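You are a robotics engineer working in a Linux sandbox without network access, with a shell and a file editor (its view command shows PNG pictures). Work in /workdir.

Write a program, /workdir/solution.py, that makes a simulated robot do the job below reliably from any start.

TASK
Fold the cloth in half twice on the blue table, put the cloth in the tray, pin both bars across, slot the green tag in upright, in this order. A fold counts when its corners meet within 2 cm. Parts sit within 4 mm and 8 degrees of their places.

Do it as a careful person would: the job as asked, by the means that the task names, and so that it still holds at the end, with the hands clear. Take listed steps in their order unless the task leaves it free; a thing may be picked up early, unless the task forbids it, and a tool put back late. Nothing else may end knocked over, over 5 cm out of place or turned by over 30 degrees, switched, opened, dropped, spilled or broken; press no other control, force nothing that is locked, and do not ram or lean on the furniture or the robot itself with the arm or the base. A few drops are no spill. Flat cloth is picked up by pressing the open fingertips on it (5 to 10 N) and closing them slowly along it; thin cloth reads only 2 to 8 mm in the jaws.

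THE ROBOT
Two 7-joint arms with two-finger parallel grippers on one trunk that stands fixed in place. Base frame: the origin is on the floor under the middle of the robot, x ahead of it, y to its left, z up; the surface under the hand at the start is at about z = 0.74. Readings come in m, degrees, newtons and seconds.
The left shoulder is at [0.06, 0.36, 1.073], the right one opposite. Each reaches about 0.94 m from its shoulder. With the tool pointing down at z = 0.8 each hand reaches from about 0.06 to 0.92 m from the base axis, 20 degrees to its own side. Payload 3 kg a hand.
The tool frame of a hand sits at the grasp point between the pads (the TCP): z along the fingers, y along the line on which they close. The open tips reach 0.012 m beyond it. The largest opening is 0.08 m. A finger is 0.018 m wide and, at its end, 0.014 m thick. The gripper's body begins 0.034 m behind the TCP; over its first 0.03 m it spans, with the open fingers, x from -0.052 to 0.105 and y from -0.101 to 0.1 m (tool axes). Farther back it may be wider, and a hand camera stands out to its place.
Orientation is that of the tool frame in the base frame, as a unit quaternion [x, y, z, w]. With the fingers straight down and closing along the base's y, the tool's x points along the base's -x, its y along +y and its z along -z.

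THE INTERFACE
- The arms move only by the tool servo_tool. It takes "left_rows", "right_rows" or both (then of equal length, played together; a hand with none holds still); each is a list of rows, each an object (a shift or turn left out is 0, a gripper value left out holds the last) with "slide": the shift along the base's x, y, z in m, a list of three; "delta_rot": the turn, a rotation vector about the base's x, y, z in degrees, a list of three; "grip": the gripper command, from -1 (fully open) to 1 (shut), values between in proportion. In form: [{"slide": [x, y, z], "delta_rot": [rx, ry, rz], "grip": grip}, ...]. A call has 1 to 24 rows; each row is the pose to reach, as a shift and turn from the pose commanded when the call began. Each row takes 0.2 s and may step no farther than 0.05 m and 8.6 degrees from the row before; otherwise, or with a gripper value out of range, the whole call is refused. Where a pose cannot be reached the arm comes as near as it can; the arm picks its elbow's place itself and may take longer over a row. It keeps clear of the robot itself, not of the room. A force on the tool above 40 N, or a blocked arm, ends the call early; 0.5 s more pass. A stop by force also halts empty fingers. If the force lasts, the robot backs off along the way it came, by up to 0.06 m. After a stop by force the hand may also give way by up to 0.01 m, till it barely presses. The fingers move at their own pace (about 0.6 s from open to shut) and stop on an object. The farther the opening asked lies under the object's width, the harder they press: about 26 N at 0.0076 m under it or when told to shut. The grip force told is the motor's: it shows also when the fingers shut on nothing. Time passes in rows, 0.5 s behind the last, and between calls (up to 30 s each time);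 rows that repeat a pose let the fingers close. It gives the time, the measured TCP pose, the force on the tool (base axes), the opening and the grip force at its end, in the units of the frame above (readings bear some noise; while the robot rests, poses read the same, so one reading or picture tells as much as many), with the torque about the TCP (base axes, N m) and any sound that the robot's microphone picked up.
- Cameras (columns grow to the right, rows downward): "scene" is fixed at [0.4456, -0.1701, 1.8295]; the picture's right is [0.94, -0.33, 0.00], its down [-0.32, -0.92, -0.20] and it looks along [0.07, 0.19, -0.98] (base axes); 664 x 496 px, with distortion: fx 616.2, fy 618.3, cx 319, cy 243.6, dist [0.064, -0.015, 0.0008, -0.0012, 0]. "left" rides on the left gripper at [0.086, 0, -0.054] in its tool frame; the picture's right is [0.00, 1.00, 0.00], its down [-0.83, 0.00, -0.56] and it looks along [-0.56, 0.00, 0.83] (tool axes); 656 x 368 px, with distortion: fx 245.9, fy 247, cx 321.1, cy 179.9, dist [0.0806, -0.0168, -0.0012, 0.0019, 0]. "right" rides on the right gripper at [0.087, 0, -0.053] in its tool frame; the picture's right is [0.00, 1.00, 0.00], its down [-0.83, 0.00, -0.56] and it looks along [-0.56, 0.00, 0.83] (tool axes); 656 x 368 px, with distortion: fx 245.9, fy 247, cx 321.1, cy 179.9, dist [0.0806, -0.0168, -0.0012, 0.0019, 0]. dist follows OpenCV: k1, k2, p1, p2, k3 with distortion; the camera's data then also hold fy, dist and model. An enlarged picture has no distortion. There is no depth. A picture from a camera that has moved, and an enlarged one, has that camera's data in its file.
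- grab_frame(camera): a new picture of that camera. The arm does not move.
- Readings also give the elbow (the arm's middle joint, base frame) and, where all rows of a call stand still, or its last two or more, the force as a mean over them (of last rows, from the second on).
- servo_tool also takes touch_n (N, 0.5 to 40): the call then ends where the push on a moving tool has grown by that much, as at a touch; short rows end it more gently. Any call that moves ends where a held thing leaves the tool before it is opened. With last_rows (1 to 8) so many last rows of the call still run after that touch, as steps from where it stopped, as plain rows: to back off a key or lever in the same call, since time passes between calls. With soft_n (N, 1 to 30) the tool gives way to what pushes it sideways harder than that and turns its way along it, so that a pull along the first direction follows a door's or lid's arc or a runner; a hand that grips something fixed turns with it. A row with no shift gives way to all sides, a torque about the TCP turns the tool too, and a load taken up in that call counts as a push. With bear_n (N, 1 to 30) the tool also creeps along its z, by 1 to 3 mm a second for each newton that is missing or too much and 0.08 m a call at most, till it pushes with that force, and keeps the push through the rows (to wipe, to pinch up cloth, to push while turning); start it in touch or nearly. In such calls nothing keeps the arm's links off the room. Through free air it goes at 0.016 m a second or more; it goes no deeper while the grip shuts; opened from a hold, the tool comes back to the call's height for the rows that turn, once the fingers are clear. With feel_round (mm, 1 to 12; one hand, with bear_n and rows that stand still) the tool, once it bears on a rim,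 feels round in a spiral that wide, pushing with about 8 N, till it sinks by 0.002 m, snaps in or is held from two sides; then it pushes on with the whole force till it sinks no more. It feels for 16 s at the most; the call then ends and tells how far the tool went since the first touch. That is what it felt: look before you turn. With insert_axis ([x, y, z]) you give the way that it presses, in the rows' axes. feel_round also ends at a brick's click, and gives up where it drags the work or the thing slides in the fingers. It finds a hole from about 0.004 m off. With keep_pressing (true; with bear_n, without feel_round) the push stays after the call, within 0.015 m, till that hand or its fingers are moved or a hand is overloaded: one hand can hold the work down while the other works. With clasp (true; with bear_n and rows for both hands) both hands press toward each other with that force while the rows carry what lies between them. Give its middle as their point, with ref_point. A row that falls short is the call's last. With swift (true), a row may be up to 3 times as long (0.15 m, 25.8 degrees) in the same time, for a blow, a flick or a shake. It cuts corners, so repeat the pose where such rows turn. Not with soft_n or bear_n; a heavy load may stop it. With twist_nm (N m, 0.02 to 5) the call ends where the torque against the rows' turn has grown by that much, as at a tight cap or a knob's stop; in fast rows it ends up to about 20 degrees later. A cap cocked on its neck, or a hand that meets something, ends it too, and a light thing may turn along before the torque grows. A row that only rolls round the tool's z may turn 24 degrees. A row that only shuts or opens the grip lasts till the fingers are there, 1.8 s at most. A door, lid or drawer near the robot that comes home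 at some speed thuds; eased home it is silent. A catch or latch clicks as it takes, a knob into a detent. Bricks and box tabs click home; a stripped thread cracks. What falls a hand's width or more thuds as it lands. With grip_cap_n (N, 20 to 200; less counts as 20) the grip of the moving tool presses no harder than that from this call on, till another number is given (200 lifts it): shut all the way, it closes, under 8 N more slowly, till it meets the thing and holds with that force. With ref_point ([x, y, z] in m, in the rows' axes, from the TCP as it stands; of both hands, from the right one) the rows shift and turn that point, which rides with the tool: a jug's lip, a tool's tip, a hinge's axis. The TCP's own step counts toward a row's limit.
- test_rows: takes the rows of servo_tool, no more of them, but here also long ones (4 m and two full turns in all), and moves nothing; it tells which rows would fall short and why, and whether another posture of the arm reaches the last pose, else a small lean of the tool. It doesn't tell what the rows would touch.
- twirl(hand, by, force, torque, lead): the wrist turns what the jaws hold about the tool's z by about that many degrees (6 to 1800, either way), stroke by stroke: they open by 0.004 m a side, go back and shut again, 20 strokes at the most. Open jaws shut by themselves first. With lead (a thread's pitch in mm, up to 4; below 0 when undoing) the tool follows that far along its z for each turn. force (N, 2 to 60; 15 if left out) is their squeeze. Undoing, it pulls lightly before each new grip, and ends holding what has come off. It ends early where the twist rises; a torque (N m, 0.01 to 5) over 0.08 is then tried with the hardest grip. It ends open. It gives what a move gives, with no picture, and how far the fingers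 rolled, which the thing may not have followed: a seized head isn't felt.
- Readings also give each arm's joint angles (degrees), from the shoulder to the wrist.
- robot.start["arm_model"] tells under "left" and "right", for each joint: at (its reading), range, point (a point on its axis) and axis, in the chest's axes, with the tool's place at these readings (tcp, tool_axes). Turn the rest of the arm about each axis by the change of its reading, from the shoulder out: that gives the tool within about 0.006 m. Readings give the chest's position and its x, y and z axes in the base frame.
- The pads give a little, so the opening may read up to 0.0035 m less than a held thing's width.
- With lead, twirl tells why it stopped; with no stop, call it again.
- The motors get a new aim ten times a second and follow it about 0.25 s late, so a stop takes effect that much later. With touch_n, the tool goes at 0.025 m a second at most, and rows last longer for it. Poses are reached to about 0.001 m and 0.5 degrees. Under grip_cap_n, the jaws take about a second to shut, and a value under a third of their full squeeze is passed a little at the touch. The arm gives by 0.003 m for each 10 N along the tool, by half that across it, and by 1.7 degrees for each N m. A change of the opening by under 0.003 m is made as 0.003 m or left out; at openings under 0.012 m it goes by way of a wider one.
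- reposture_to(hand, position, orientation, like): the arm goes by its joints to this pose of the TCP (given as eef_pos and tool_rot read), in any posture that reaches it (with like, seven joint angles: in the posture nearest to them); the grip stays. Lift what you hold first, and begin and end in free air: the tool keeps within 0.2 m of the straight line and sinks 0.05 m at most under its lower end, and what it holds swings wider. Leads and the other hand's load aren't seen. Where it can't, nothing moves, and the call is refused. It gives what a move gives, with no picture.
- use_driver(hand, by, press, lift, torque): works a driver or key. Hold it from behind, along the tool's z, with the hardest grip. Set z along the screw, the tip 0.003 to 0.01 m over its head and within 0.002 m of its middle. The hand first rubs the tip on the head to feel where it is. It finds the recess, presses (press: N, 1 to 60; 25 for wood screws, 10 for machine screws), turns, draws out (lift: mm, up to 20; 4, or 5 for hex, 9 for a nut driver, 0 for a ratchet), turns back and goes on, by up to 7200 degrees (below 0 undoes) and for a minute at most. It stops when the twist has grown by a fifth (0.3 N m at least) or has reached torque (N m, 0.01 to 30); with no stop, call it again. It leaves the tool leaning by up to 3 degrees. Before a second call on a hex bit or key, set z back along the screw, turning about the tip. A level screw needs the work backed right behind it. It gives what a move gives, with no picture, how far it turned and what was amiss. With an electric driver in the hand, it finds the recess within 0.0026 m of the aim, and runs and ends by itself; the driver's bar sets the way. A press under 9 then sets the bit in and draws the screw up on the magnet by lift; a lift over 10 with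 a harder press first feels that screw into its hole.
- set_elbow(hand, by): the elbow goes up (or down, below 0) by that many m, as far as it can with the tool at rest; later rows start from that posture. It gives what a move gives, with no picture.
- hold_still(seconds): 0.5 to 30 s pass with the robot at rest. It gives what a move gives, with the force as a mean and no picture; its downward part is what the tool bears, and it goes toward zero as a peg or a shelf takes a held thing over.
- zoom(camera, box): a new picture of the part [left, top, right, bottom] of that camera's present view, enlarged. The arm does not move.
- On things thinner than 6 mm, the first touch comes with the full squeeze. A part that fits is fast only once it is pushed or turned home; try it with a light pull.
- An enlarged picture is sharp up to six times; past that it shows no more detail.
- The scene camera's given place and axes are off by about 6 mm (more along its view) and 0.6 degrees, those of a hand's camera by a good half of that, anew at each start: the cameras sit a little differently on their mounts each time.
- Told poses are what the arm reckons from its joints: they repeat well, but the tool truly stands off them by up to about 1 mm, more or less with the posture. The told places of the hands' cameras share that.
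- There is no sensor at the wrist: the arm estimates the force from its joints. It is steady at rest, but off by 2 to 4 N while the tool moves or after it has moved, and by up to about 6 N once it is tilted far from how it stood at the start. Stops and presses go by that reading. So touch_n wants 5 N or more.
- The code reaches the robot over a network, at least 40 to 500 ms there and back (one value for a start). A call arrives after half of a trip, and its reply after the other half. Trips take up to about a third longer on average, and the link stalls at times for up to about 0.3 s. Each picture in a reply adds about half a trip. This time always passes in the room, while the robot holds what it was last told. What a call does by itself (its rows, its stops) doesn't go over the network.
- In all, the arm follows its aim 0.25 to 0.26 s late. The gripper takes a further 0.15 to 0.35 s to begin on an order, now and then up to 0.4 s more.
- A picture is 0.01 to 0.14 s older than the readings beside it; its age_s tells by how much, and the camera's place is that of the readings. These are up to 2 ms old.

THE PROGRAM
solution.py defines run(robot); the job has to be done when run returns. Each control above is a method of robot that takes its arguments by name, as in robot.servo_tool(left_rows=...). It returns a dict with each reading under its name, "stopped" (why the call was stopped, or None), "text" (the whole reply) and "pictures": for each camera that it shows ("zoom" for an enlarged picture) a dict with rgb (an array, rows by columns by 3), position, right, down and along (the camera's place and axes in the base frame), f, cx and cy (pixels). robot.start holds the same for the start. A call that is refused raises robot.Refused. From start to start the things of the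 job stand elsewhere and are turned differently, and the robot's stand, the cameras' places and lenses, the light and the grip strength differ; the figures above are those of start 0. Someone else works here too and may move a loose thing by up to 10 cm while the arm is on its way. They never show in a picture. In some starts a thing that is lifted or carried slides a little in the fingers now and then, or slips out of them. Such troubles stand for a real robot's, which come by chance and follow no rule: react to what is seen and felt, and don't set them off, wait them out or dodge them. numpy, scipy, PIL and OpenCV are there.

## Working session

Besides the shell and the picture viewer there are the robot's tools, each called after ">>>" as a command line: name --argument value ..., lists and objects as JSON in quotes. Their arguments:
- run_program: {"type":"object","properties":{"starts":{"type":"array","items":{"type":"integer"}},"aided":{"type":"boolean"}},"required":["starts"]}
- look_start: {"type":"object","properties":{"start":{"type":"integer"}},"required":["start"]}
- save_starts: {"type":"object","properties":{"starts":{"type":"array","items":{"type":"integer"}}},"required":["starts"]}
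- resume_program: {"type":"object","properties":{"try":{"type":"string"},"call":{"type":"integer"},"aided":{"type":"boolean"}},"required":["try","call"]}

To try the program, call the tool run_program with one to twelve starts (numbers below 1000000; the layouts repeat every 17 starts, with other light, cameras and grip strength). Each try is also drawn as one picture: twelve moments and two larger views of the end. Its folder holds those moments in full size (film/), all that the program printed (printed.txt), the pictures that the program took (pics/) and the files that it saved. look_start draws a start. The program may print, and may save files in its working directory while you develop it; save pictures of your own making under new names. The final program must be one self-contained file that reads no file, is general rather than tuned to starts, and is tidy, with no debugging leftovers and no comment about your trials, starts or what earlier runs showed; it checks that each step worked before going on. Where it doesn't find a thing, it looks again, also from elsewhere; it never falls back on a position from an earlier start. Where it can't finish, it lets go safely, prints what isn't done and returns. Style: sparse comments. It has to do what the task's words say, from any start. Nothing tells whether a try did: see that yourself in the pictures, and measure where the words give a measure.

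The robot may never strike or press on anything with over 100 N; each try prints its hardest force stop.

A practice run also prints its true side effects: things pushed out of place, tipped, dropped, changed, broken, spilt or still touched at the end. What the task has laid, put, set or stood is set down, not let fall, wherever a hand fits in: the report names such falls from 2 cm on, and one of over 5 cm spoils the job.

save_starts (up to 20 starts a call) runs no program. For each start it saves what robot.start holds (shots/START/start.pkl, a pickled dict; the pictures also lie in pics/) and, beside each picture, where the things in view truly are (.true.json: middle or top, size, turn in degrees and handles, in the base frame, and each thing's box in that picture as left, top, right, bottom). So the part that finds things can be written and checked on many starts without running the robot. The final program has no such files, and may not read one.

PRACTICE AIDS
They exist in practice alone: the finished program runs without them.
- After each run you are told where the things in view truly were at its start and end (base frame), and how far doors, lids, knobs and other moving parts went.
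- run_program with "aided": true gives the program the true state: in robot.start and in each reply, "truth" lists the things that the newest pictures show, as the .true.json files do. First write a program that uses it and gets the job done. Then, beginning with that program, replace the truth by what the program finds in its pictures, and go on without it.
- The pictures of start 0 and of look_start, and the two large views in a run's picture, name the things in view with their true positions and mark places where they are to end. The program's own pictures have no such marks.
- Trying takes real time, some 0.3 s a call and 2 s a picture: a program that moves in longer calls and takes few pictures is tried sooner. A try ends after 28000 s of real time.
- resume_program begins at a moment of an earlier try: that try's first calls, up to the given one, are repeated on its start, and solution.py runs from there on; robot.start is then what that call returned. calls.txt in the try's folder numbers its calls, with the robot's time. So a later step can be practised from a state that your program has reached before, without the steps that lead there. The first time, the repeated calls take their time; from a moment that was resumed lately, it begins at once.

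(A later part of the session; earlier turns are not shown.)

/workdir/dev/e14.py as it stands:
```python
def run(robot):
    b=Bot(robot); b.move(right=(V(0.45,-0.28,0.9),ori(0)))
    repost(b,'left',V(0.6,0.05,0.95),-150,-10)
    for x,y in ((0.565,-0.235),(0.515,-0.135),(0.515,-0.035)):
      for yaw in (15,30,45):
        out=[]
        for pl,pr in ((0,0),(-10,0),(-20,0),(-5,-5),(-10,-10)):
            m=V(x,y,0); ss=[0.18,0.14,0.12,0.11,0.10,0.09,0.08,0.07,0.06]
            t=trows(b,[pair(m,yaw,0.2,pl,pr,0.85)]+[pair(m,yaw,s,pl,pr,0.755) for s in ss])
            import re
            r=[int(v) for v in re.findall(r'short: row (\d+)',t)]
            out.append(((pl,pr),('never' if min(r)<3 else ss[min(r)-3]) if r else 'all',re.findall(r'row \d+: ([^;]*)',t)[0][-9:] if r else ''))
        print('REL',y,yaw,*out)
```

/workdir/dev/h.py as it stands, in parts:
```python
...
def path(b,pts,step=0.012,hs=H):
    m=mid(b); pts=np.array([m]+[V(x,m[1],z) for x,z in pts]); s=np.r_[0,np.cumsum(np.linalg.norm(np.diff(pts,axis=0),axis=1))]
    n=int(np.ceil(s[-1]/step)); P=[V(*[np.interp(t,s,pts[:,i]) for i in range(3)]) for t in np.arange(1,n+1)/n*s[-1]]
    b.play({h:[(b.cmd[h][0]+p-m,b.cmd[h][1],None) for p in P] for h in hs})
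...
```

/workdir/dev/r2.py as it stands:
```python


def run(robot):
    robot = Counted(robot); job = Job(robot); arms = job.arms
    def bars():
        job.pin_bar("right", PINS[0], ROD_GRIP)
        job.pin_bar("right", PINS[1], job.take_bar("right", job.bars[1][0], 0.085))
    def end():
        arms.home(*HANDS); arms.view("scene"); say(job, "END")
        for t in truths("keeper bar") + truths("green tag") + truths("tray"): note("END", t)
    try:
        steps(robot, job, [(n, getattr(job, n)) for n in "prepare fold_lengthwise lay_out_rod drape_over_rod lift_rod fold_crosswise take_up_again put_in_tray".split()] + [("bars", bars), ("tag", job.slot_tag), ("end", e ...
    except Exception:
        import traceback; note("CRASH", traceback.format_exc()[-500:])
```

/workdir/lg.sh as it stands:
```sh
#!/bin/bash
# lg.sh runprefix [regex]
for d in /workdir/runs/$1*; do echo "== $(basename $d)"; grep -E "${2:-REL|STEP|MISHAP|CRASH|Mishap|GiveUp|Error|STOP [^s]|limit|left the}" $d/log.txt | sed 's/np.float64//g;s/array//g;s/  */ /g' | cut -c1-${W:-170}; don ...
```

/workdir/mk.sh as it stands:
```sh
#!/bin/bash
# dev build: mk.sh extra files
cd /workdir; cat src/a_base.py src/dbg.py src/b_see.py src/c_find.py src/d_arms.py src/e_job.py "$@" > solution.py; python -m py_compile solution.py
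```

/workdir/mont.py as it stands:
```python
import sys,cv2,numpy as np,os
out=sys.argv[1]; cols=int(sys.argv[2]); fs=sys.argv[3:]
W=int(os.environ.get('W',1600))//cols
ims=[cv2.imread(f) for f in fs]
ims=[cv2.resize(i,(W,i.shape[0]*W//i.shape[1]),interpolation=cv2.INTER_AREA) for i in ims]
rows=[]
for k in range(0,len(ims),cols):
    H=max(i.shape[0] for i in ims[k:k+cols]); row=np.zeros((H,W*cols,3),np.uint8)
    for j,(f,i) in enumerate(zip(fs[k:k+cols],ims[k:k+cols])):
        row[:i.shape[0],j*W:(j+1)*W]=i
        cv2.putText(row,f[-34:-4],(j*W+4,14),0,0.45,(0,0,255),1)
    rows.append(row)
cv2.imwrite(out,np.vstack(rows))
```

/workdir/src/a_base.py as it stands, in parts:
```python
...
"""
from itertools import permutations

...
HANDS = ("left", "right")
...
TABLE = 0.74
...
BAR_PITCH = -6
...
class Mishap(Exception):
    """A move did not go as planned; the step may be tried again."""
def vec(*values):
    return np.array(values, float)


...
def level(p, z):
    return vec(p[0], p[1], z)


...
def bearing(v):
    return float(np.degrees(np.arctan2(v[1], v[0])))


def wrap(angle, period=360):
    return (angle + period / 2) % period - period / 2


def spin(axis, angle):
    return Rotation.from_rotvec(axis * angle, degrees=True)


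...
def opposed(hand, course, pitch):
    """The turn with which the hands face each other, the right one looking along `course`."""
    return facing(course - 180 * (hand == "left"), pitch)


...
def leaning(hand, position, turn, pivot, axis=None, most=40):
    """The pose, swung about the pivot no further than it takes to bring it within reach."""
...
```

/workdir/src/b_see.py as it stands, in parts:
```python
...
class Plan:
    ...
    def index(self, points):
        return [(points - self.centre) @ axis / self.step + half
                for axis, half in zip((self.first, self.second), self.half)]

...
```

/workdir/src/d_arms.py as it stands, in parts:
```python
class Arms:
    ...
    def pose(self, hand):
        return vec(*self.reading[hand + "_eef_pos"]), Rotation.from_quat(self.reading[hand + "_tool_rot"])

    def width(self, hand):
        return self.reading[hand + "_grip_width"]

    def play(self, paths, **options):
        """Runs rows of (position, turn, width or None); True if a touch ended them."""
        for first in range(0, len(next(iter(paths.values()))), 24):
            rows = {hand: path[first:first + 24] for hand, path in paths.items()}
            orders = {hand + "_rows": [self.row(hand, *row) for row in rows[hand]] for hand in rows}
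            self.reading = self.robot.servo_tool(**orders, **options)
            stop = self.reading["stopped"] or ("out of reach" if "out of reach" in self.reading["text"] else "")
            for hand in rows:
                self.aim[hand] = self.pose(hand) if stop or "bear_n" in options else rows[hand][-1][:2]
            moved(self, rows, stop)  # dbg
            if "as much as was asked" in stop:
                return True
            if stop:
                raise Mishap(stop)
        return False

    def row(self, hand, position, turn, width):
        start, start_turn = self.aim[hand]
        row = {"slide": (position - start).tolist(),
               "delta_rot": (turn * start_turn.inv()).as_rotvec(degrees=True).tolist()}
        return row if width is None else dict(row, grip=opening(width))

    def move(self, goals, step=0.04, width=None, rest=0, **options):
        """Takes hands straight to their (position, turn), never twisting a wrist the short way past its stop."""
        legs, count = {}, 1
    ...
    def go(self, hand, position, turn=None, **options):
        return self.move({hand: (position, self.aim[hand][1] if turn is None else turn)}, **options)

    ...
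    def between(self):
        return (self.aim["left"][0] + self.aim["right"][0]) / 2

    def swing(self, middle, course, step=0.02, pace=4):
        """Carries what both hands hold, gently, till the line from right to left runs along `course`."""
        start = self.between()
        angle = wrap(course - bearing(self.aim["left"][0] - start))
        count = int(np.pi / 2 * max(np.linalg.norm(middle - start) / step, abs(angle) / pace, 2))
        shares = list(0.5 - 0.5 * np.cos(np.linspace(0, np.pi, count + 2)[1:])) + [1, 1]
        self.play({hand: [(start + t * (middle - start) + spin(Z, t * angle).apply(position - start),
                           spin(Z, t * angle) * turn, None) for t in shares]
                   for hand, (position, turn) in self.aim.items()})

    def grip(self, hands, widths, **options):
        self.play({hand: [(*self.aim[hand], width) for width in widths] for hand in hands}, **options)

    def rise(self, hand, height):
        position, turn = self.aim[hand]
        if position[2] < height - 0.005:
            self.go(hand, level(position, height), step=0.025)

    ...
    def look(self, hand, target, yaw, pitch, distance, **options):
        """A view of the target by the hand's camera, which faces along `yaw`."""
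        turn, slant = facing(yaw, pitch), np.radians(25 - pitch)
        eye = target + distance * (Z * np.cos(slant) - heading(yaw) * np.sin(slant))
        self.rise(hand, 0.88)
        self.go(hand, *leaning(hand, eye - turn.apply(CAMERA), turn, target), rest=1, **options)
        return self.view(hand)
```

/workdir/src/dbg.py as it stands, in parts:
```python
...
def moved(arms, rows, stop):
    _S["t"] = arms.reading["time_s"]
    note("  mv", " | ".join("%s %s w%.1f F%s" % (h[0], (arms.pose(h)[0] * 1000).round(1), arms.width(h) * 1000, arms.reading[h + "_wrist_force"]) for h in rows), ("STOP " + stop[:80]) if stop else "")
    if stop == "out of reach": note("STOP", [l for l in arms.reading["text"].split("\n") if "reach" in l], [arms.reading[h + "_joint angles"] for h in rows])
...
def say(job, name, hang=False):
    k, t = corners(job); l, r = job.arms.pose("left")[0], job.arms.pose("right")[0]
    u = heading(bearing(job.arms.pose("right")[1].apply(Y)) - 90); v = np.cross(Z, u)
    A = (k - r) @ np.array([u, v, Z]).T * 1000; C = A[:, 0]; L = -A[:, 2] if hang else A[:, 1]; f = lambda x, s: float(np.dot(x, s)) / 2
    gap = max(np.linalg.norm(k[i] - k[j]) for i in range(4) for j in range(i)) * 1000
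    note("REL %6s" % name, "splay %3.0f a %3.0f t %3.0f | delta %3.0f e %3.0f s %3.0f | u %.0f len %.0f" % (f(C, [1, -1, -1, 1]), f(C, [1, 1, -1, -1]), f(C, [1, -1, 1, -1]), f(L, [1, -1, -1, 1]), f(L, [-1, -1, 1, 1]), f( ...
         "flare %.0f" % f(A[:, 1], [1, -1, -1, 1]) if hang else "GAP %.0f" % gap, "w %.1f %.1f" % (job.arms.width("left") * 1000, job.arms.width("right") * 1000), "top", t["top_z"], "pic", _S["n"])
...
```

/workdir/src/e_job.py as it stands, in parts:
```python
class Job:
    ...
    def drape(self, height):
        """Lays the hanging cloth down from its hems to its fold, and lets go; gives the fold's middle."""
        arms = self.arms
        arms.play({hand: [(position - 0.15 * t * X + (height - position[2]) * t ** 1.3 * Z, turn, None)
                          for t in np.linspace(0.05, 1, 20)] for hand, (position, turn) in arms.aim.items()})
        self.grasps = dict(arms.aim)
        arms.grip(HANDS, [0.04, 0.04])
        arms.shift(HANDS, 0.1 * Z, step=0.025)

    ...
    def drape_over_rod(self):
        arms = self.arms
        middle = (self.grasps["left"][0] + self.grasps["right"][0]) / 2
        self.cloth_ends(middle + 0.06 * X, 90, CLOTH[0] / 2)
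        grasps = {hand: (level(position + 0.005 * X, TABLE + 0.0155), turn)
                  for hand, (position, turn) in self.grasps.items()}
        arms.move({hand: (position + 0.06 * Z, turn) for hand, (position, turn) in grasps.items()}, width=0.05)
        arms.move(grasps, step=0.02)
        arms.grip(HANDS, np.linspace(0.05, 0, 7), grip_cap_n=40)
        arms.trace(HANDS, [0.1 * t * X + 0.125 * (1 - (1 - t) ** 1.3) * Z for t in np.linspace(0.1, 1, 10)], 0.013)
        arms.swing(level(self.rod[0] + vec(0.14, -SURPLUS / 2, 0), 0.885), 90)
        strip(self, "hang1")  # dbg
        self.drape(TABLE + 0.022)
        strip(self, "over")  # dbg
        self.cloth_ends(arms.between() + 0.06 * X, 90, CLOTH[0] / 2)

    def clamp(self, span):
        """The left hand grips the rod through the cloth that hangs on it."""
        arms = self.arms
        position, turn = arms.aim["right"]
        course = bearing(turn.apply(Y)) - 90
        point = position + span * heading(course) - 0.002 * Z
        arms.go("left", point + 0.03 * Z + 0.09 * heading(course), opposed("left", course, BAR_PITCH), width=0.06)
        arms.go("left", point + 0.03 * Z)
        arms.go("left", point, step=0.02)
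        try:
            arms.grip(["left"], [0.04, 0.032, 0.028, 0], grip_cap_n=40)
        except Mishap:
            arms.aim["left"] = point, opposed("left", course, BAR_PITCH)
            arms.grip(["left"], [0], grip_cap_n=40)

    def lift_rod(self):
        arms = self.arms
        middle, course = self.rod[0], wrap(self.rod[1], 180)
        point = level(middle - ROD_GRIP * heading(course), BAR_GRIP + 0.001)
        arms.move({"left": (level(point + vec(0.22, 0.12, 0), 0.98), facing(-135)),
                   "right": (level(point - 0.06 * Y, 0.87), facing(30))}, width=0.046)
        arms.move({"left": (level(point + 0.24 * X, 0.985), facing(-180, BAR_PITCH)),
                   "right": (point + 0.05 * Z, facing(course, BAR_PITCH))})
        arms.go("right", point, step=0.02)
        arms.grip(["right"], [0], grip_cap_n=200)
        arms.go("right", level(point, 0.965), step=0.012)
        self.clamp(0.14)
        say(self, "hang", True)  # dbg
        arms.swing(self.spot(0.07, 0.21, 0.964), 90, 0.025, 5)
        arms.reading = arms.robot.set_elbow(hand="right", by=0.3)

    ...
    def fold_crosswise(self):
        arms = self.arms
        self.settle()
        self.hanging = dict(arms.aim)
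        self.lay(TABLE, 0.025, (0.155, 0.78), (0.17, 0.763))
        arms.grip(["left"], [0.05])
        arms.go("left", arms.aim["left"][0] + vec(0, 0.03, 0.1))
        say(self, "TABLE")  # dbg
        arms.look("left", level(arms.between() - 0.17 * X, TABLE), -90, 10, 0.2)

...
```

```bash
cd /workdir; ./lg.sh 068 "REL|STEP|ERR end|CRASH|Mishap|GiveUp|Error|STOP [^s]|limit|left the|seat"
```

```text
== 068_start0
 0.0 STEP lay_out_rod call 0
 104.4 STEP drape_over_rod call 18
 108.8 ERR end left (([-63.5, -1.3]), 130) true [[636.0, 55.0, 741.0], [635.0, 46.0, 743.0]]
 108.8 ERR end right (([-64.7, 1.5]), 135) true [[640.0, -313.0, 742.0], [635.0, -304.0, 741.0]]
 116.6 mv l [531.5 18.8 755.2] w9.9 F[0.9, 0.0, 0.9] | r [ 529.9 -274.8 754.8] w7.6 F[-0.8, 1.5, 1.1] STOP stopped in row 6 (left hand): the held thing left the tool; the
 116.6 CRASH grip_cap_n=40)
 raise Mishap(stop)
<run_path>.Mishap: stopped in row 6 (left hand): the held thing left the tool; the commanded pose is now the measured one
```

```bash
cd /workdir; python - <<'E'
s=open('src/d_arms.py').read()
s=s.replace('''        self.play({hand: [(*self.aim[hand], width) for width in widths] for hand in hands}, **options)
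''','''        """Works the fingers in place; cloth that shifts between them can stop the call, which is then finished."""
        poses = {hand: self.aim[hand] for hand in hands}
        for steps in (widths, widths[-1:], widths[-1:]):
            with suppress(Mishap):
                self.play({hand: [(*poses[hand], width) for width in steps] for hand in hands}, **options)
                return
        raise Mishap("the fingers were stopped")
''')
open('src/d_arms.py','w').write(s)
s=open('src/a_base.py').read()
s=s.replace("from itertools","from contextlib import suppress\nfrom itertools")
open('src/a_base.py','w').write(s)
s=open('src/e_job.py').read()
s=s.replace('''        try:
            arms.grip(["left"], [0.04, 0.032, 0.028, 0], grip_cap_n=40)
        except Mishap:
            arms.aim["left"] = point, opposed("left", course, BAR_PITCH)
            arms.grip(["left"], [0], grip_cap_n=40)
''','''        arms.grip(["left"], [0.04, 0.032, 0.028, 0], grip_cap_n=40)
''')
open('src/e_job.py','w').write(s)
E
./mk.sh dev/r2.py
```

```text
(no output)
```

>>> run_program --starts '[4,2]' --aided true

```text
start 4: the program ran to its end; ended at 126 s after 60 calls; force stops 0; side effects: ticking is still touched; picture: runs/069_start4/film.png
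truly, at the start (base frame, m): cloth middle [0.523, -0.036, 0.741], its own corners [[0.398, 0.158, 0.741], [0.38, -0.202, 0.742], [0.639, -0.224, 0.741], [0.657, 0.135, 0.741]], 100% lying open; blue table top [0.649, 0.415, 0.74], turned -90.0 degrees; tray top [0.545, 0.315, 0.744], turned -90.0 degrees; keeper bar middle [0.705, -0.045, 0.748], turned -92.0 degrees; keeper bar middle [0.76, -0.064, 0.748], turned -92.0 degrees; green tag middle [0.705, 0.13, 0.78], turned -90.0 degrees; tray middle [0.539, 0.315, 0.767], turned -90.0 degrees; swatch pad middle [0.6, 0.515, 0.752], turned -180.0 degrees; binding roll middle [0.46, 0.515, 0.756], turned 90.0 degrees; leaflet middle [0.843, 0.425, 0.873], turned -90.0 degrees; red tag middle [0.765, 0.13, 0.78], turned -90.0 degrees; brown mailer right inner wall middle [0.52, 0.614, 0.741], turned to 0.0 degrees (shut 90.0, open 0.0); brown mailer right wall top middle [0.52, 0.645, 0.741], turned to 0.0 degrees (shut 90.0, open 0.0); brown mailer right outer wall middle [0.52, 0.678, 0.741], turned to 0.0 degrees (shut 90.0, open 0.0); brown mailer right back ear middle [0.611, 0.682, 0.741], turned to 0.0 degrees (shut 90.0, open 0.0); label roll middle [0.898, -0.18, 0.76], turned 90.0 degrees
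truly, at the end (base frame, m): cloth middle [0.588, -0.032, 0.747], its own corners [[0.641, 0.155, 0.741], [0.646, -0.202, 0.741], [0.65, -0.211, 0.742], [0.639, 0.143, 0.743]], 46% lying open; blue table top [0.649, 0.415, 0.74], turned -90.0 degrees; keeper bar middle [0.394, -0.029, 0.748], turned -180.0 degrees; keeper bar middle [0.76, -0.064, 0.748], turned -92.0 degrees; green tag middle [0.705, 0.13, 0.78], turned -90.0 degrees; tray middle [0.539, 0.315, 0.767], turned -90.0 degrees; red tag middle [0.765, 0.13, 0.78], turned -90.0 degrees; label roll middle [0.89, -0.105, 0.76], turned 90.0 degrees; label roll middle [0.898, -0.18, 0.76], turned 90.0 degrees; label roll middle [0.89, 0.045, 0.76], turned 90.0 degrees; label roll middle [0.898, -0.03, 0.76], turned 90.0 degrees; swatch pad middle [0.6, 0.515, 0.752], turned -180.0 degrees; binding roll middle [0.46, 0.515, 0.756], turned 90.0 degrees; leaflet middle [0.843, 0.425, 0.873], turned -90.0 degrees
truly, parts that move: brown mailer right inner wall turns from 90 (shut) to 0 (open) degrees: 0 at the start, 0 to 0 on the way, 0 at the end; brown mailer right wall top turns from 90 (shut) to 0 (open) degrees: 0 at the start, 0 to 0 on the way, 0 at the end; brown mailer right outer wall turns from 90 (shut) to 0 (open) degrees: 0 at the start, 0 to 0 on the way, 0 at the end; brown mailer right back ear turns from 90 (shut) to 0 (open) degrees: 0 at the start, 0 to 0 on the way, 0 at the end; brown mailer right front ear turns from 90 (shut) to 0 (open) degrees: -0 at the start, -0 to -0 on the way, -0 at the end

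start 2: the program ran to its end; ended at 81 s after 30 calls; force stops 0; side effects: ticking is still touched; picture: runs/069_start2/film.png
truly, at the start (base frame, m): cloth middle [0.58, -0.229, 0.741], its own corners [[0.445, -0.042, 0.741], [0.446, -0.402, 0.742], [0.706, -0.411, 0.741], [0.705, -0.051, 0.741]], 100% lying open; blue table top [0.699, 0.215, 0.74], turned -90.0 degrees; tray top [0.595, 0.115, 0.744], turned -90.0 degrees; keeper bar middle [0.741, -0.248, 0.748], turned -88.0 degrees; keeper bar middle [0.829, -0.295, 0.748], turned 100.0 degrees; green tag middle [0.755, -0.07, 0.78], turned -90.0 degrees; brown mailer front wall middle [0.477, 0.61, 0.741], turned to 0.0 degrees (shut 90.0, open 0.0); brown mailer right front ear middle [0.478, 0.482, 0.741], turned to -0.0 degrees (shut 90.0, open 0.0); brown mailer middle [0.57, 0.61, 0.741], turned -90.0 degrees; brown mailer left front ear middle [0.478, 0.739, 0.741], turned to -0.0 degrees (shut 90.0, open 0.0); brown mailer right outer wall middle [0.57, 0.478, 0.741], turned to 0.0 degrees (shut 90.0, open 0.0); brown mailer right wall top middle [0.57, 0.445, 0.741], turned to 0.0 degrees (shut 90.0, open 0.0); brown mailer left outer wall middle [0.57, 0.743, 0.741], turned to 0.0 degrees (shut 90.0, open 0.0); brown mailer right inner wall middle [0.57, 0.414, 0.741], turned to 0.0 degrees (shut 90.0, open 0.0); brown mailer back wall middle [0.663, 0.61, 0.741], turned to -0.0 degrees (shut 90.0, open 0.0); brown mailer left wall top middle [0.57, 0.775, 0.741], turned to 0.0 degrees (shut 90.0, open 0.0)
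truly, at the end (base frame, m): cloth middle [0.726, -0.233, 0.814], its own corners [[0.716, -0.046, 0.754], [0.722, -0.404, 0.752], [0.723, -0.413, 0.753], [0.729, -0.059, 0.756]], 11% lying open; blue table top [0.699, 0.215, 0.74], turned -90.0 degrees; tray top [0.595, 0.115, 0.744], turned -90.0 degrees; keeper bar middle [0.741, -0.248, 0.748], turned -88.0 degrees; keeper bar middle [0.829, -0.295, 0.748], turned 100.0 degrees; green tag middle [0.755, -0.07, 0.78], turned -90.0 degrees; red tag middle [0.815, -0.07, 0.78], turned -90.0 degrees; label roll middle [0.948, -0.38, 0.76], turned 90.0 degrees; label roll middle [0.94, -0.305, 0.76], turned 90.0 degrees; label roll middle [0.94, -0.155, 0.76], turned 90.0 degrees; tray middle [0.589, 0.115, 0.767], turned -90.0 degrees; label roll middle [0.948, -0.23, 0.76], turned 90.0 degrees; leaflet middle [0.893, 0.225, 0.873], turned -90.0 degrees; swatch pad middle [0.65, 0.315, 0.752], turned -180.0 degrees
truly, parts that move: brown mailer front wall turns from 90 (shut) to 0 (open) degrees: 0 at the start, 0 to 0 on the way, 0 at the end; brown mailer right front ear turns from 90 (shut) to 0 (open) degrees: -0 at the start, -0 to -0 on the way, -0 at the end; brown mailer left front ear turns from 90 (shut) to 0 (open) degrees: -0 at the start, -0 to -0 on the way, -0 at the end; brown mailer right outer wall turns from 90 (shut) to 0 (open) degrees: 0 at the start, 0 to 0 on the way, 0 at the end; brown mailer right wall top turns from 90 (shut) to 0 (open) degrees: 0 at the start, 0 to 0 on the way, 0 at the end; brown mailer left outer wall turns from 90 (shut) to 0 (open) degrees: 0 at the start, 0 to 0 on the way, 0 at the end; brown mailer right inner wall turns from 90 (shut) to 0 (open) degrees: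 0 at the start, 0 to 0 on the way, 0 at the end; brown mailer back wall turns from 90 (shut) to 0 (open) degrees: -0 at the start, -0 to -0 on the way, -0 at the end
```

```bash
cd /workdir; ./lg.sh 069 "REL|STEP|ERR end|CRASH|Mishap|GiveUp|Error|STOP [^s]|limit|left the|seat"
```

```text
== 069_start2
 0.0 STEP prepare call 0
 43.3 STEP fold_lengthwise call 21
 50.7 ERR end left (([ 1.2, -1.3]), 263) true [[445.0, -42.0, 741.0], [705.0, -51.0, 741.0]]
 50.7 ERR end right (([0.2, 2.7]), 263) true [[706.0, -411.0, 741.0], [446.0, -402.0, 742.0]]
 80.9 mv l [724.2 -82. 879.1] w2.2 F[2.4, 1.8, 0.9] | r [ 727.1 -378.1 878.5] w2.2 F[-0.5, 2.6, -0.9] STOP out of reach
 80.9 STOP ['left hand out of reach, approached as far as the arm can: row 12 (row 12: the arm is stretched; short by 0.004 m and 0.0 degrees)'] [[31.3, 74.5, 12.4, 26.6,
 80.9 CRASH angle).apply(position - start),
 raise Mishap(stop)
<run_path>.Mishap: out of reach
== 069_start4
 0.0 STEP prepare call 0
 37.9 STEP fold_lengthwise call 21
 44.0 ERR end left (([0.8, 0.8]), 262) true [[398.0, 158.0, 741.0], [657.0, 135.0, 741.0]]
 44.0 ERR end right (([-0.6, 3.5]), 262) true [[639.0, -224.0, 741.0], [380.0, -202.0, 742.0]]
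 78.8 REL fold1 L [ 1. 10. -2.] R [-3. 10. -1.] from hands [ 111. -1. -118.] from rod None top 0.756
 78.8 STEP lay_out_rod call 35
 109.3 STEP drape_over_rod call 53
 113.5 ERR end left (([-64.5, 0.3]), 130) true [[638.0, 155.0, 741.0], [637.0, 145.0, 743.0]]
 113.5 ERR end right (([-64.2, 0.8]), 133) true [[643.0, -214.0, 742.0], [640.0, -204.0, 741.0]]
 126.1 mv l [550.5 120.4 780.1] w2.2 F[0.4, -2.1, 1.2] | r [ 550.8 -177.9 780.5] w2.2 F[-1.9, -1.9, 1.3] STOP stopped in row 3 (left hand): the held thing left the tool; 
 126.1 CRASH ^^^^^^^^^^^^^^^^^^^^^^^^^^^^^^^^^^^^^^^^^
 raise Mishap(stop)
<run_path>.Mishap: stopped in row 3 (left hand): the held thing left the tool; the commanded pose is now the measured one
```

```bash
cd /workdir; python - <<'E'
s=open('src/d_arms.py').read()
a=s.index("    def play("); b=s.index("    def row(")
s=s[:a]+'''    def play(self, paths, **options):
        """Runs rows of (position, turn, width or None); True if a touch ended them."""
        first, alarms = 0, 0
        while first < len(next(iter(paths.values()))):
            rows = {hand: path[first:first + 24] for hand, path in paths.items()}
            orders = {hand + "_rows": [self.row(hand, *row) for row in rows[hand]] for hand in rows}
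            self.reading = self.robot.servo_tool(**orders, **options)
            stop = self.reading["stopped"] or ("out of reach" if "out of reach" in self.reading["text"] else "")
            for hand in rows:
                self.aim[hand] = self.pose(hand) if stop or "bear_n" in options else rows[hand][-1][:2]
            moved(self, rows, stop)  # dbg
            # Cloth that shifts in the jaws is reported as lost, though they still read its thickness.
            alarm = re.search(r"row (\\d+) \\((\\w+) hand\\): the held thing left", stop)
            if alarm and self.width(alarm[2]) > 0.001 and alarms < 4:
                first, alarms = first + int(alarm[1]) - 1, alarms + 1
            elif "as much as was asked" in stop:
                return True
            elif stop:
                raise Mishap(stop)
            else:
                first += 24
        return False

'''+s[b:]
a=s.index('        """Works the fingers in place'); b=s.index("    def rise(")
s=s[:a]+'''        self.play({hand: [(*self.aim[hand], width) for width in widths] for hand in hands}, **options)

'''+s[b:]
a=s.index("    def swing("); b=s.index("    def grip(")
s=s[:a]+'''    def swing(self, middle, course, step=0.02, pace=4):
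        """Carries what both hands hold, gently, till the line from right to left runs along `course`."""
        start = self.between()
        angle = wrap(course - bearing(self.aim["left"][0] - start))
        count = int(np.pi / 2 * max(np.linalg.norm(middle - start) / step, abs(angle) / pace, 2))
        paths = {hand: [] for hand in HANDS}
        for t in [*(0.5 - 0.5 * np.cos(np.linspace(0, np.pi, count + 2)[1:])), 1, 1]:
            for hand, (position, turn) in self.aim.items():
                point = start + t * (middle - start) + spin(Z, t * angle).apply(position - start)
                paths[hand].append((*leaning(hand, point, spin(Z, t * angle) * turn, point), None))
        self.play(paths)

'''+s[b:]
open('src/d_arms.py','w').write(s)
s=open('src/a_base.py').read()
s=s.replace("from contextlib import suppress\n","import re\nfrom contextlib import suppress\n")
open('src/a_base.py','w').write(s)
s=open('src/e_job.py').read()
s=s.replace('''        arms.play({hand: [(position - 0.15 * t * X + (height - position[2]) * t ** 1.3 * Z, turn, None)
                          for t in np.linspace(0.05, 1, 20)] for hand, (position, turn) in arms.aim.items()})
''','''        paths = {}
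        for hand, (position, _) in arms.aim.items():
            points = [position - 0.15 * t * X + (height - position[2]) * t ** 1.3 * Z for t in np.linspace(0.05, 1, 20)]
            paths[hand] = [(*leaning(hand, point, opposed(hand, 90, 5), point), None) for point in points]
        arms.play(paths)
''')
s=s.replace("arms.grip(HANDS, np.linspace(0.05, 0, 7), grip_cap_n=40)","arms.grip(HANDS, [*np.linspace(0.05, 0, 7), 0, 0], grip_cap_n=40)")
open('src/e_job.py','w').write(s)
E
./mk.sh dev/r2.py
```

```text
(no output)
```

>>> resume_program --try "069_start4" --call 53 --aided true

```text
start 4: the program ran to its end; ended at 203 s after 42 calls; force stops 0; side effects: ks bar is still touched; picture: runs/070_start4/film.png
truly, at the start (base frame, m): cloth middle [0.523, -0.036, 0.741], its own corners [[0.398, 0.158, 0.741], [0.38, -0.202, 0.742], [0.639, -0.224, 0.741], [0.657, 0.135, 0.741]], 100% lying open; blue table top [0.649, 0.415, 0.74], turned -90.0 degrees; tray top [0.545, 0.315, 0.744], turned -90.0 degrees; keeper bar middle [0.705, -0.045, 0.748], turned -92.0 degrees; keeper bar middle [0.76, -0.064, 0.748], turned -92.0 degrees; green tag middle [0.705, 0.13, 0.78], turned -90.0 degrees; tray middle [0.539, 0.315, 0.767], turned -90.0 degrees; swatch pad middle [0.6, 0.515, 0.752], turned -180.0 degrees; binding roll middle [0.46, 0.515, 0.756], turned 90.0 degrees; leaflet middle [0.843, 0.425, 0.873], turned -90.0 degrees; red tag middle [0.765, 0.13, 0.78], turned -90.0 degrees; brown mailer right inner wall middle [0.52, 0.614, 0.741], turned to 0.0 degrees (shut 90.0, open 0.0); brown mailer right wall top middle [0.52, 0.645, 0.741], turned to 0.0 degrees (shut 90.0, open 0.0); brown mailer right outer wall middle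 [0.52, 0.678, 0.741], turned to 0.0 degrees (shut 90.0, open 0.0); brown mailer right back ear middle [0.611, 0.682, 0.741], turned to 0.0 degrees (shut 90.0, open 0.0); label roll middle [0.898, -0.18, 0.76], turned 90.0 degrees
truly, at the end (base frame, m): cloth middle [0.544, 0.022, 0.749], its own corners [[0.496, 0.085, 0.748], [0.442, 0.076, 0.741], [0.499, 0.076, 0.741], [0.512, 0.088, 0.747]], 25% lying open; keeper bar middle [0.588, -0.025, 0.756], turned -90.0 degrees; keeper bar middle [0.76, -0.064, 0.748], turned -92.0 degrees; green tag middle [0.705, 0.13, 0.78], turned -90.0 degrees; tray middle [0.539, 0.315, 0.767], turned -90.0 degrees; label roll middle [0.89, -0.105, 0.76], turned 90.0 degrees; label roll middle [0.898, -0.18, 0.76], turned 90.0 degrees; label roll middle [0.898, -0.03, 0.76], turned 90.0 degrees; label roll middle [0.89, 0.045, 0.76], turned 90.0 degrees
truly, parts that move: brown mailer right inner wall turns from 90 (shut) to 0 (open) degrees: 0 at the start, 0 to 0 on the way, 0 at the end; brown mailer right wall top turns from 90 (shut) to 0 (open) degrees: 0 at the start, 0 to 0 on the way, 0 at the end; brown mailer right outer wall turns from 90 (shut) to 0 (open) degrees: 0 at the start, 0 to 0 on the way, 0 at the end; brown mailer right back ear turns from 90 (shut) to 0 (open) degrees: 0 at the start, 0 to 0 on the way, 0 at the end
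```

```bash
cd /workdir; ./lg.sh 070 "REL|STEP|ERR end|CRASH|Mishap|GiveUp|Error|STOP [^s]|limit|left the|seat"
```

```text
== 070_start4
 0.0 STEP drape_over_rod call 0
 113.5 ERR end left (([-64. , -1.5]), 131) true [[638.0, 155.0, 741.0], [637.0, 145.0, 743.0]]
 113.5 ERR end right (([-64.2, 0.5]), 133) true [[643.0, -214.0, 742.0], [640.0, -204.0, 741.0]]
 136.2 REL hang1 L [-10. 11. -4.] R [-3. 10. -1.] from hands [ 2. -3. -126.] from rod [142. -21. 3.] top 0.885
 144.2 REL over L [ 1. 10. -2.] R [-2. 9. -1.] from hands [ 109. -3. -120.] from rod [ 99. -22. -14.] top 0.771
 145.7 ERR end left (([-63. , 2.2]), 129) true [[493.0, 130.0, 741.0], [492.0, 120.0, 743.0]]
 145.7 ERR end right (([-63.5, 0.5]), 130) true [[495.0, -231.0, 742.0], [493.0, -222.0, 741.0]]
 145.7 STEP lift_rod call 17
 167.0 REL hang splay 12 a -5 t 1 | delta -69 e -4 s 13 | u 185 len 161 flare 41 w 25.3 21.6 top 0.977 pic 7
 174.8 STEP fold_crosswise call 31
 182.5 REL settle splay 8 a -8 t 3 | delta -26 e -34 s -21 | u 187 len 91 GAP 61 w 25.3 21.6 top 0.825 pic 8
 187.3 REL hang splay 4 a -4 t -2 | delta -66 e -6 s 12 | u 186 len 161 flare 45 w 25.3 21.6 top 0.978 pic 9
 201.2 REL TABLE splay 10 a -1 t -2 | delta -34 e -37 s -20 | u 191 len 101 GAP 71 w 50.4 21.6 top 0.782 pic 10
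 203.2 mv l [574.5 53. 876.1] w50.4 F[0.0, -0.3, -0.1] STOP out of reach
 203.2 STOP ['left hand out of reach, approached as far as the arm can: row 1 (row 1: the arm would meet the other arm; short by 0.017 m and 1.0 degrees)'] [[-13.8, 32.9,
 203.2 CRASH width)
 raise Mishap(stop)
<run_path>.Mishap: out of reach
```

```bash
cd /workdir; grep -h -E "PARAMS|REL +(over|hang|span)" runs/05[5-9]_start0*/log.txt | cut -c1-150 | head -24; ls runs/070_start4 | head -40 | tr '\n' ' '; grep -E " mv " runs/070_start4/log.txt | sed -n 10,24p | cut -c1-170; python mont.py view/a.png 3 runs/070_start4/00[5-9]_?.png runs/070_start4/010_?.png
```

```text
PARAMS {'dy': -0.009, 'lays': [[(0.05, 0.025), (0.13, 0.792)], [(0.04, 0.025), (0.13, 0.792)]]}
REL  hang1 L [-3. 13.] R [-3. 11.] mean [ 560. -139.  761.] top 0.889 w 2.5 2.3
REL   over L [ 0. 11.] R [ 2. 10.] mean [ 515. -140.  742.] top 0.771 w 39.5 40.3
REL   hang splay -10 a  -1 t   5 | delta -22 e  -2 s  11 | u 129 len 162 flare 39 w 25.5 21.7 top 0.955
REL   hang splay  -4 a   1 t   0 | delta -65 e  -3 s  14 | u 131 len 163 flare 49 w 25.3 21.7 top 0.967
REL   hang splay  -6 a   5 t  -1 | delta -79 e  -2 s  16 | u 132 len 161 flare 43 w 25.6 21.7 top 0.967
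REL   hang splay  -3 a   4 t  -2 | delta -96 e  -4 s  17 | u 133 len 162 flare 43 w 25.3 21.7 top 0.995
REL   hang splay  -2 a   2 t  -0 | delta -94 e  -6 s  14 | u 132 len 160 flare 45 w 25.3 21.7 top 0.966
PARAMS {'dy': -0.009, 'ups': [(25, 0.035, 0.0), (25, 0.035, 0.0), (25, 0.035, 0.02), (0, 0.035, 0.02)]}
REL  hang1 L [-3. 13.] R [-3. 11.] mean [ 560. -139.  761.] top 0.889 w 2.5 2.3
REL   over L [-1. 11.] R [ 2. 10.] mean [ 515. -140.  742.] top 0.771 w 39.5 40.3
REL   hang splay   4 a  -4 t  -1 | delta -13 e  -6 s  14 | u 132 len 161 flare 49 w 25.3 21.7 top 0.957
REL  hang0 splay   4 a  -2 t  -2 | delta -41 e  -5 s  14 | u 133 len 188 flare 45 w 46.2 21.7 top 0.955
REL   hang splay   2 a  -2 t  -2 | delta -42 e  -4 s  14 | u 135 len 164 flare 50 w 25.3 21.7 top 0.955
REL  hang0 splay  -6 a  -2 t   3 | delta -35 e  -5 s   8 | u 139 len 190 flare 46 w 46.2 21.7 top 0.955
REL   hang splay -11 a  -2 t   4 | delta -33 e  -5 s   8 | u 141 len 164 flare 42 w 25.5 21.7 top 0.956
REL  hang0 splay  -8 a  -3 t   4 | delta -34 e  -4 s   7 | u 147 len 191 flare 39 w 46.2 21.7 top 0.954
REL   hang splay  -8 a  -4 t   3 | delta -34 e  -5 s   8 | u 147 len 167 flare 42 w 25.3 21.7 top 0.954
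REL  hang0 splay  -7 a  -2 t   4 | delta -61 e  -4 s   7 | u 147 len 193 flare 42 w 46.2 21.7 top 0.953
REL   hang splay  -8 a  -3 t   4 | delta -62 e  -5 s   8 | u 148 len 168 flare 49 w 25.3 21.7 top 0.953
PARAMS {'dy': -0.007, 'lays': [[(0.04, 0.025), (0.13, 0.812)], [(0.06, 0.025), (0.145, 0.812)], [(0.05, 0.025), (0.135, 0.812)]]}
REL  hang1 L [-3. 13.] R [-4. 11.] mean [ 549. -137.  761.] top 0.888 w 2.5 2.3
REL   over L [-2. 10.] R [ 2. 10.] mean [ 505. -138.  742.] top 0.771 w 39.5 40.3
REL span 0.134
001_l.pkl 001_l.png 002_r.pkl 002_r.png 003_l.pkl 003_l.png 004_l.pkl 004_l.png 005_l.pkl 005_l.png 006_r.pkl 006_r.png 007_l.pkl 007_l.png 008_l.pkl 008_l.png 009_l.pkl 009_l.png 010_l.pkl 010_l.png calls.txt film film.png log.txt pics printed.txt solution.py  145.7   mv l [443.6 103.4 857.5] w79.6 F[1.1, -1.1, 0.3] | r [ 444.3 -197.5  858.1] w80.1 F[1.3, -2.6, 0.2] 
 150.1   mv l [528.1  91.5 977.7] w45.5 F[1.2, -1.6, -0.7] | r [309.1 -89.9 867.8] w46.0 F[0.3, -3.7, 1.1] 
 152.2   mv l [548.9 -28.5 982.5] w45.5 F[0.9, -3.2, -1.1] | r [308.7 -29.2 803.7] w46.0 F[0.7, -0.5, -1.5] 
 153.5   mv r [308.8 -29.5 754.3] w46.0 F[-0.2, -3.1, 1.1] 
 154.8   mv r [309.  -29.7 753.4] w21.6 F[2.1, -2.2, 2.4] 
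 159.1   mv r [309.4 -30.1 963.5] w21.6 F[1.8, -0.8, -0.8] 
 160.4   mv l [538.4 -28.5 990.4] w59.6 F[1.1, -0.7, -0.7] 
 163.8   mv l [448.7 -27.9 989.9] w59.6 F[2.1, -3.3, 1.7] 
 164.9   mv l [448.7 -28.7 960.5] w59.6 F[-0.9, -3.3, 0.9] 
 167.0   mv l [448.7 -28.6 960.4] w25.3 F[-1.0, -3.0, 0.8] 
 172.7   mv l [424.3  31.6 960.1] w25.3 F[2.7, -3.1, -0.6] | r [ 408.  -108.4  962.9] w21.6 F[-0.4, -1.0, 0.8] 
 174.8   mv l [418.8  31.7 959.7] w25.3 F[1.8, -0.3, -0.7] | r [ 418.3 -109.5  963.5] w21.6 F[-2.0, -1.0, -0.9] 
 182.5   mv l [541.5  31.7 808.2] w25.3 F[0.3, -1.0, -0.5] | r [ 541.2 -109.7  811.5] w21.6 F[-2.2, 0.4, 0.3] 
 184.5   mv l [508.7  31.9 875.3] w25.3 F[2.4, 0.1, 0.3] | r [ 508.9 -109.9  878. ] w21.6 F[-1.2, -1.4, -0.3] 
 187.3   mv l [418.5  31.4 959.9] w25.3 F[1.1, 0.2, -0.5] | r [ 418.6 -110.   963.8] w21.6 F[-0.9, -1.2, -0.3] 
```

View /workdir/view/a.png

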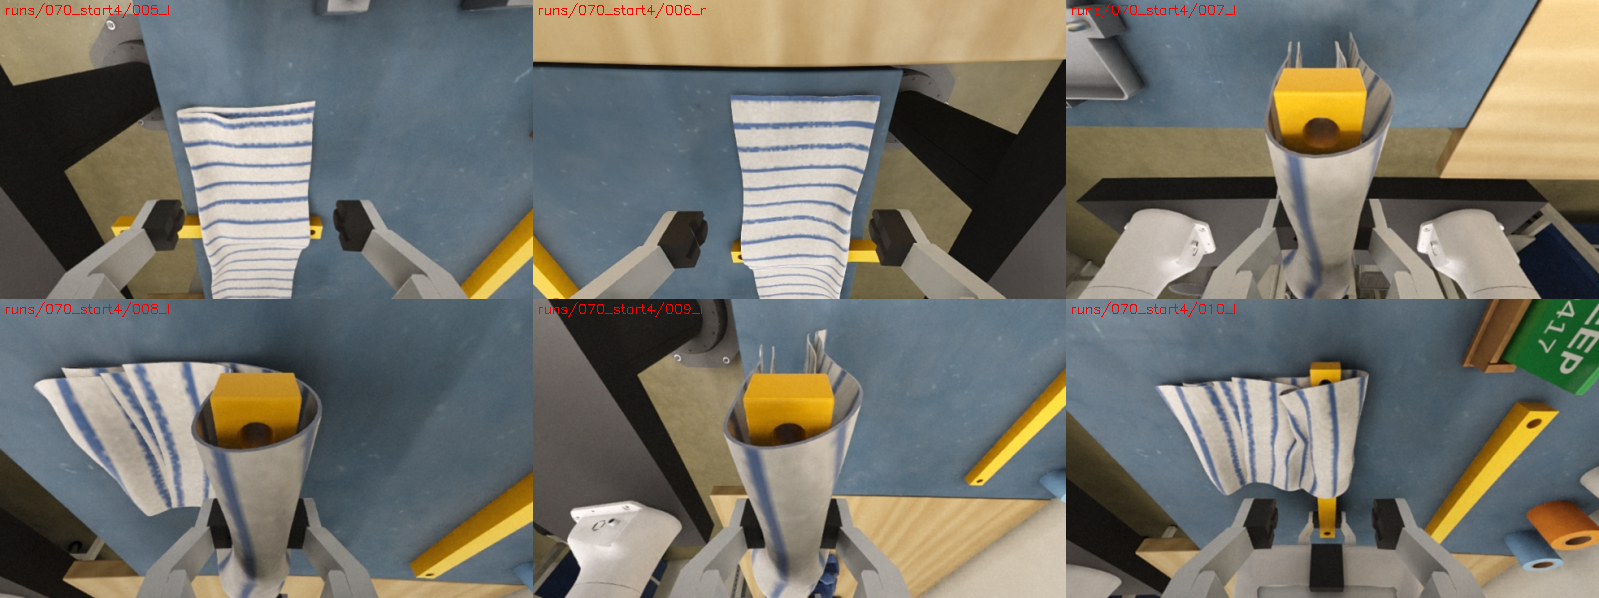

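```bash
cd /workdir; for d in runs/05[5-9]_start0* runs/060*; do echo == $d; grep -h -E "PARAMS" $d/log.txt | cut -c1-60; grep -h -E "REL +(over)" $d/log.txt | cut -c1-150; grep -h -m1 -B9 -E "REL +hang splay" $d/log.txt | grep -E "^t=|REL +hang" | sed 's/c=\[[^]]*\]//g; s/F=\[[^]]*\]//g;s/  */ /g' | cut -c1-130; done; ls runs | grep -E "^05[5-9]"
```

```text
== runs/055_start0
PARAMS {'dy': -0.009, 'lays': [[(0.05, 0.025), (0.13, 0.792)
REL   over L [ 0. 11.] R [ 2. 10.] mean [ 515. -140.  742.] top 0.771 w 39.5 40.3
t=86.0 r p=[ 0.2962 -0.1308 0.7564] w=0.0464 gf=0.1 
t=87.8 r p=[ 0.2964 -0.1309 0.7564] w=0.0217 gf=26.0 
t=88.8 l p=[ 0.4694 -0.1316 0.7975] w=0.0454 gf=0.0 
t=90.1 l p=[ 0.4705 -0.1316 0.7597] w=0.0458 gf=0.6 
t=92.9 l p=[ 0.4708 -0.1318 0.7601] w=0.0266 gf=25.5 
t=98.0 l p=[ 0.4702 -0.1315 0.9457] w=0.0256 gf=23.1 | r p=[ 0.2961 -0.1308 0.9446] w=0.0217 gf=26.3 
t=103.5 l p=[ 0.4366 -0.071 0.9462] w=0.0255 gf=22.9 | r p=[ 0.4176 -0.2441 0.9443] w=0.0217 gf=26.2 
t=105.7 l p=[ 0.4303 -0.0734 0.9453] w=0.0255 gf=22.8 | r p=[ 0.4298 -0.2467 0.9448] w=0.0217 gf=26.5 
REL hang splay -10 a -1 t 5 | delta -22 e -2 s 11 | u 129 len 162 flare 39 w 25.5 21.7 top 0.955
== runs/056_start0
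PARAMS {'dy': -0.009, 'ups': [(25, 0.035, 0.0), (25, 0.035, 
REL   over L [-1. 11.] R [ 2. 10.] mean [ 515. -140.  742.] top 0.771 w 39.5 40.3
t=86.2 r p=[ 0.2967 -0.1307 0.7564] w=0.0464 gf=0.1 
t=88.2 r p=[ 0.2964 -0.1305 0.7565] w=0.0217 gf=25.8 
t=89.2 l p=[ 0.4704 -0.1318 0.7971] w=0.0454 gf=0.1 
t=90.5 l p=[ 0.4709 -0.1321 0.7597] w=0.0458 gf=0.1 
t=93.6 l p=[ 0.4704 -0.1311 0.7576] w=0.0253 gf=25.8 
t=98.6 l p=[ 0.4703 -0.1314 0.9456] w=0.0253 gf=25.4 | r p=[ 0.2963 -0.1315 0.945 ] w=0.0217 gf=26.5 
t=104.1 l p=[ 0.4089 -0.0708 0.9461] w=0.0253 gf=25.5 | r p=[ 0.3899 -0.244 0.9445] w=0.0217 gf=25.5 
t=106.2 l p=[ 0.4001 -0.0728 0.9456] w=0.0253 gf=25.6 | r p=[ 0.4005 -0.2467 0.9446] w=0.0217 gf=26.4 
REL hang splay 4 a -4 t -1 | delta -13 e -6 s 14 | u 132 len 161 flare 49 w 25.3 21.7 top 0.957
== runs/057_start0
PARAMS {'dy': -0.007, 'lays': [[(0.04, 0.025), (0.13, 0.812)
REL   over L [-2. 10.] R [ 2. 10.] mean [ 505. -138.  742.] top 0.771 w 39.5 40.3
t=82.0 l p=[ 0.5106 -0.0114 1.0004] w=0.0454 gf=0.2 | r p=[ 0.3261 -0.1907 0.8701] w=0.0464 gf=0.0 
t=83.9 l p=[ 0.4797 -0.1015 1.021 ] w=0.0454 gf=0.0 | r p=[ 0.3262 -0.1307 0.8061] w=0.0464 gf=0.0 
t=85.2 r p=[ 0.3266 -0.1306 0.7565] w=0.0464 gf=0.0 
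t=87.2 r p=[ 0.3266 -0.1307 0.7566] w=0.0215 gf=26.0 
t=90.8 r p=[ 0.3268 -0.1311 0.9115] w=0.0215 gf=26.1 
t=93.5 l p=[ 0.46 -0.131 1.0029] w=0.0545 gf=0.0 
t=95.2 l p=[ 0.4597 -0.1309 0.9537] w=0.0545 gf=0.0 
t=97.5 l p=[ 0.4599 -0.1307 0.9536] w=0.0 gf=20.2 
REL hang splay 16 a -7 t 3 | delta -8 e -6 s 10 | u 114 len 185 flare 45 w 0.0 21.5 top 0.919
== runs/058_start0
PARAMS {'dy': -0.01, 'n': 2, 'lays': [[(0.04, 0.025), (0.13,
REL   over L [-2. 11.] R [ 1. 10.] mean [ 505. -141.  742.] top 0.771 w 39.5 40.3
t=100.2 l p=[ 0.5047 -0.0114 0.87 ] w=0.0454 gf=0.1 | r p=[ 0.3114 -0.1312 0.8507] w=0.0454 gf=0.1 
t=103.0 l p=[ 0.4649 -0.1312 0.8072] w=0.0454 gf=0.1 | r p=[ 0.3117 -0.1308 0.8063] w=0.0454 gf=0.1 
t=104.5 l p=[ 0.4654 -0.1321 0.7599] w=0.0458 gf=0.3 | r p=[ 0.311 -0.1305 0.756 ] w=0.0454 gf=0.0 
t=106.4 r p=[ 0.3108 -0.1306 0.756 ] w=0.0215 gf=26.4 
t=108.7 l p=[ 0.4655 -0.1319 0.7591] w=0.0256 gf=25.2 
t=113.5 l p=[ 0.4649 -0.1315 0.9527] w=0.0255 gf=24.2 | r p=[ 0.3112 -0.1311 0.9512] w=0.0215 gf=25.7 
t=119.1 l p=[ 0.4084 -0.0813 0.9525] w=0.0255 gf=24.8 | r p=[ 0.3912 -0.2336 0.9508] w=0.0215 gf=26.0 
t=121.2 l p=[ 0.4001 -0.0829 0.9522] w=0.0255 gf=24.4 | r p=[ 0.4001 -0.2366 0.951 ] w=0.0215 gf=25.7 
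REL hang splay 19 a -1 t 6 | delta -24 e -1 s 8 | u 121 len 157 flare 47 w 25.5 21.5 top 0.958
== runs/059_start0
PARAMS {'dy': -0.018, 'lays': [[(0.05, 0.025, 0, 0), (0.135,
REL   over L [-1. 11.] R [1. 9.] mean [ 504. -149.  742.] top 0.771 w 39.5 40.3
t=83.9 l p=[ 0.5595 -0.1313 0.9854] w=0.0454 gf=0.0 | r p=[ 0.3214 -0.1303 0.806 ] w=0.0464 gf=0.0 
t=85.2 r p=[ 0.3214 -0.1308 0.7553] w=0.0464 gf=0.1 
t=87.3 r p=[ 0.3211 -0.1303 0.7566] w=0.0215 gf=26.0 
t=91.6 r p=[ 0.3206 -0.1304 0.9654] w=0.0215 gf=25.7 
t=93.4 l p=[ 0.5496 -0.1318 0.9929] w=0.0595 gf=0.1 
t=95.5 l p=[ 0.4602 -0.1306 0.9934] w=0.0595 gf=0.1 
t=96.6 l p=[ 0.4592 -0.1314 0.9631] w=0.0595 gf=0.1 
t=99.6 l p=[ 0.4594 -0.131 0.9634] w=0.0255 gf=25.6 
REL hang splay 11 a -7 t 2 | delta -38 e -6 s 12 | u 117 len 162 flare 53 w 25.5 21.5 top 0.976
== runs/060_start0
PARAMS {'lays': [(-10, [(0.04, 0.025), (0.125, 0.812)]), (-2
REL hang splay 6 a -6 t 3 | delta -37 e -6 s 12 | u 116 len 162 flare 47 w 25.3 21.5 top 0.975
055_start0
056_start0
057_start0
058_start0
059_start0
```

```bash
cd /workdir; python - <<'E'
s=open('src/e_job.py').read()
s=s.replace('''        arms.go("right", level(point, 0.965), step=0.012)
        self.clamp(0.14)
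''','''        for z in (0.80, 0.85, 0.89, 0.93):  # dbg
            arms.go("right", level(point, z), step=0.012); say(self, "lift", True); say(self, "lift")  # dbg
        arms.go("right", level(point, 0.965), step=0.012)
        say(self, "hang0", True)  # dbg
        arms.robot.hold_still(seconds=3); say(self, "hang0", True)  # dbg
        self.clamp(0.14)
''')
s=s.replace('''arms.look("left", level(arms.between() - 0.17 * X, TABLE), -90, 10, 0.2)''','''arms.look("left", level(self.hanging["left"][0] + vec(0.04, 0.03, 0), TABLE), -90, 0, 0.2)''')
open('src/e_job.py','w').write(s)
E
sed 's/for n in "prepare.*end", end)\])/for n in "prepare fold_lengthwise lay_out_rod drape_over_rod lift_rod".split()])/' dev/r2.py > dev/r3.py; ./mk.sh dev/r3.py; grep -n hold_still runs/070_start4/calls.txt; head -2 runs/070_start4/calls.txt
```

```text
21:21 40.4 s hold_still
35:35 80.3 s hold_still
53:53 111.0 s hold_still
70:70 147.6 s hold_still
84:84 178.2 s hold_still
1 2.4 s servo_tool
2 2.6 s grab_frame
```

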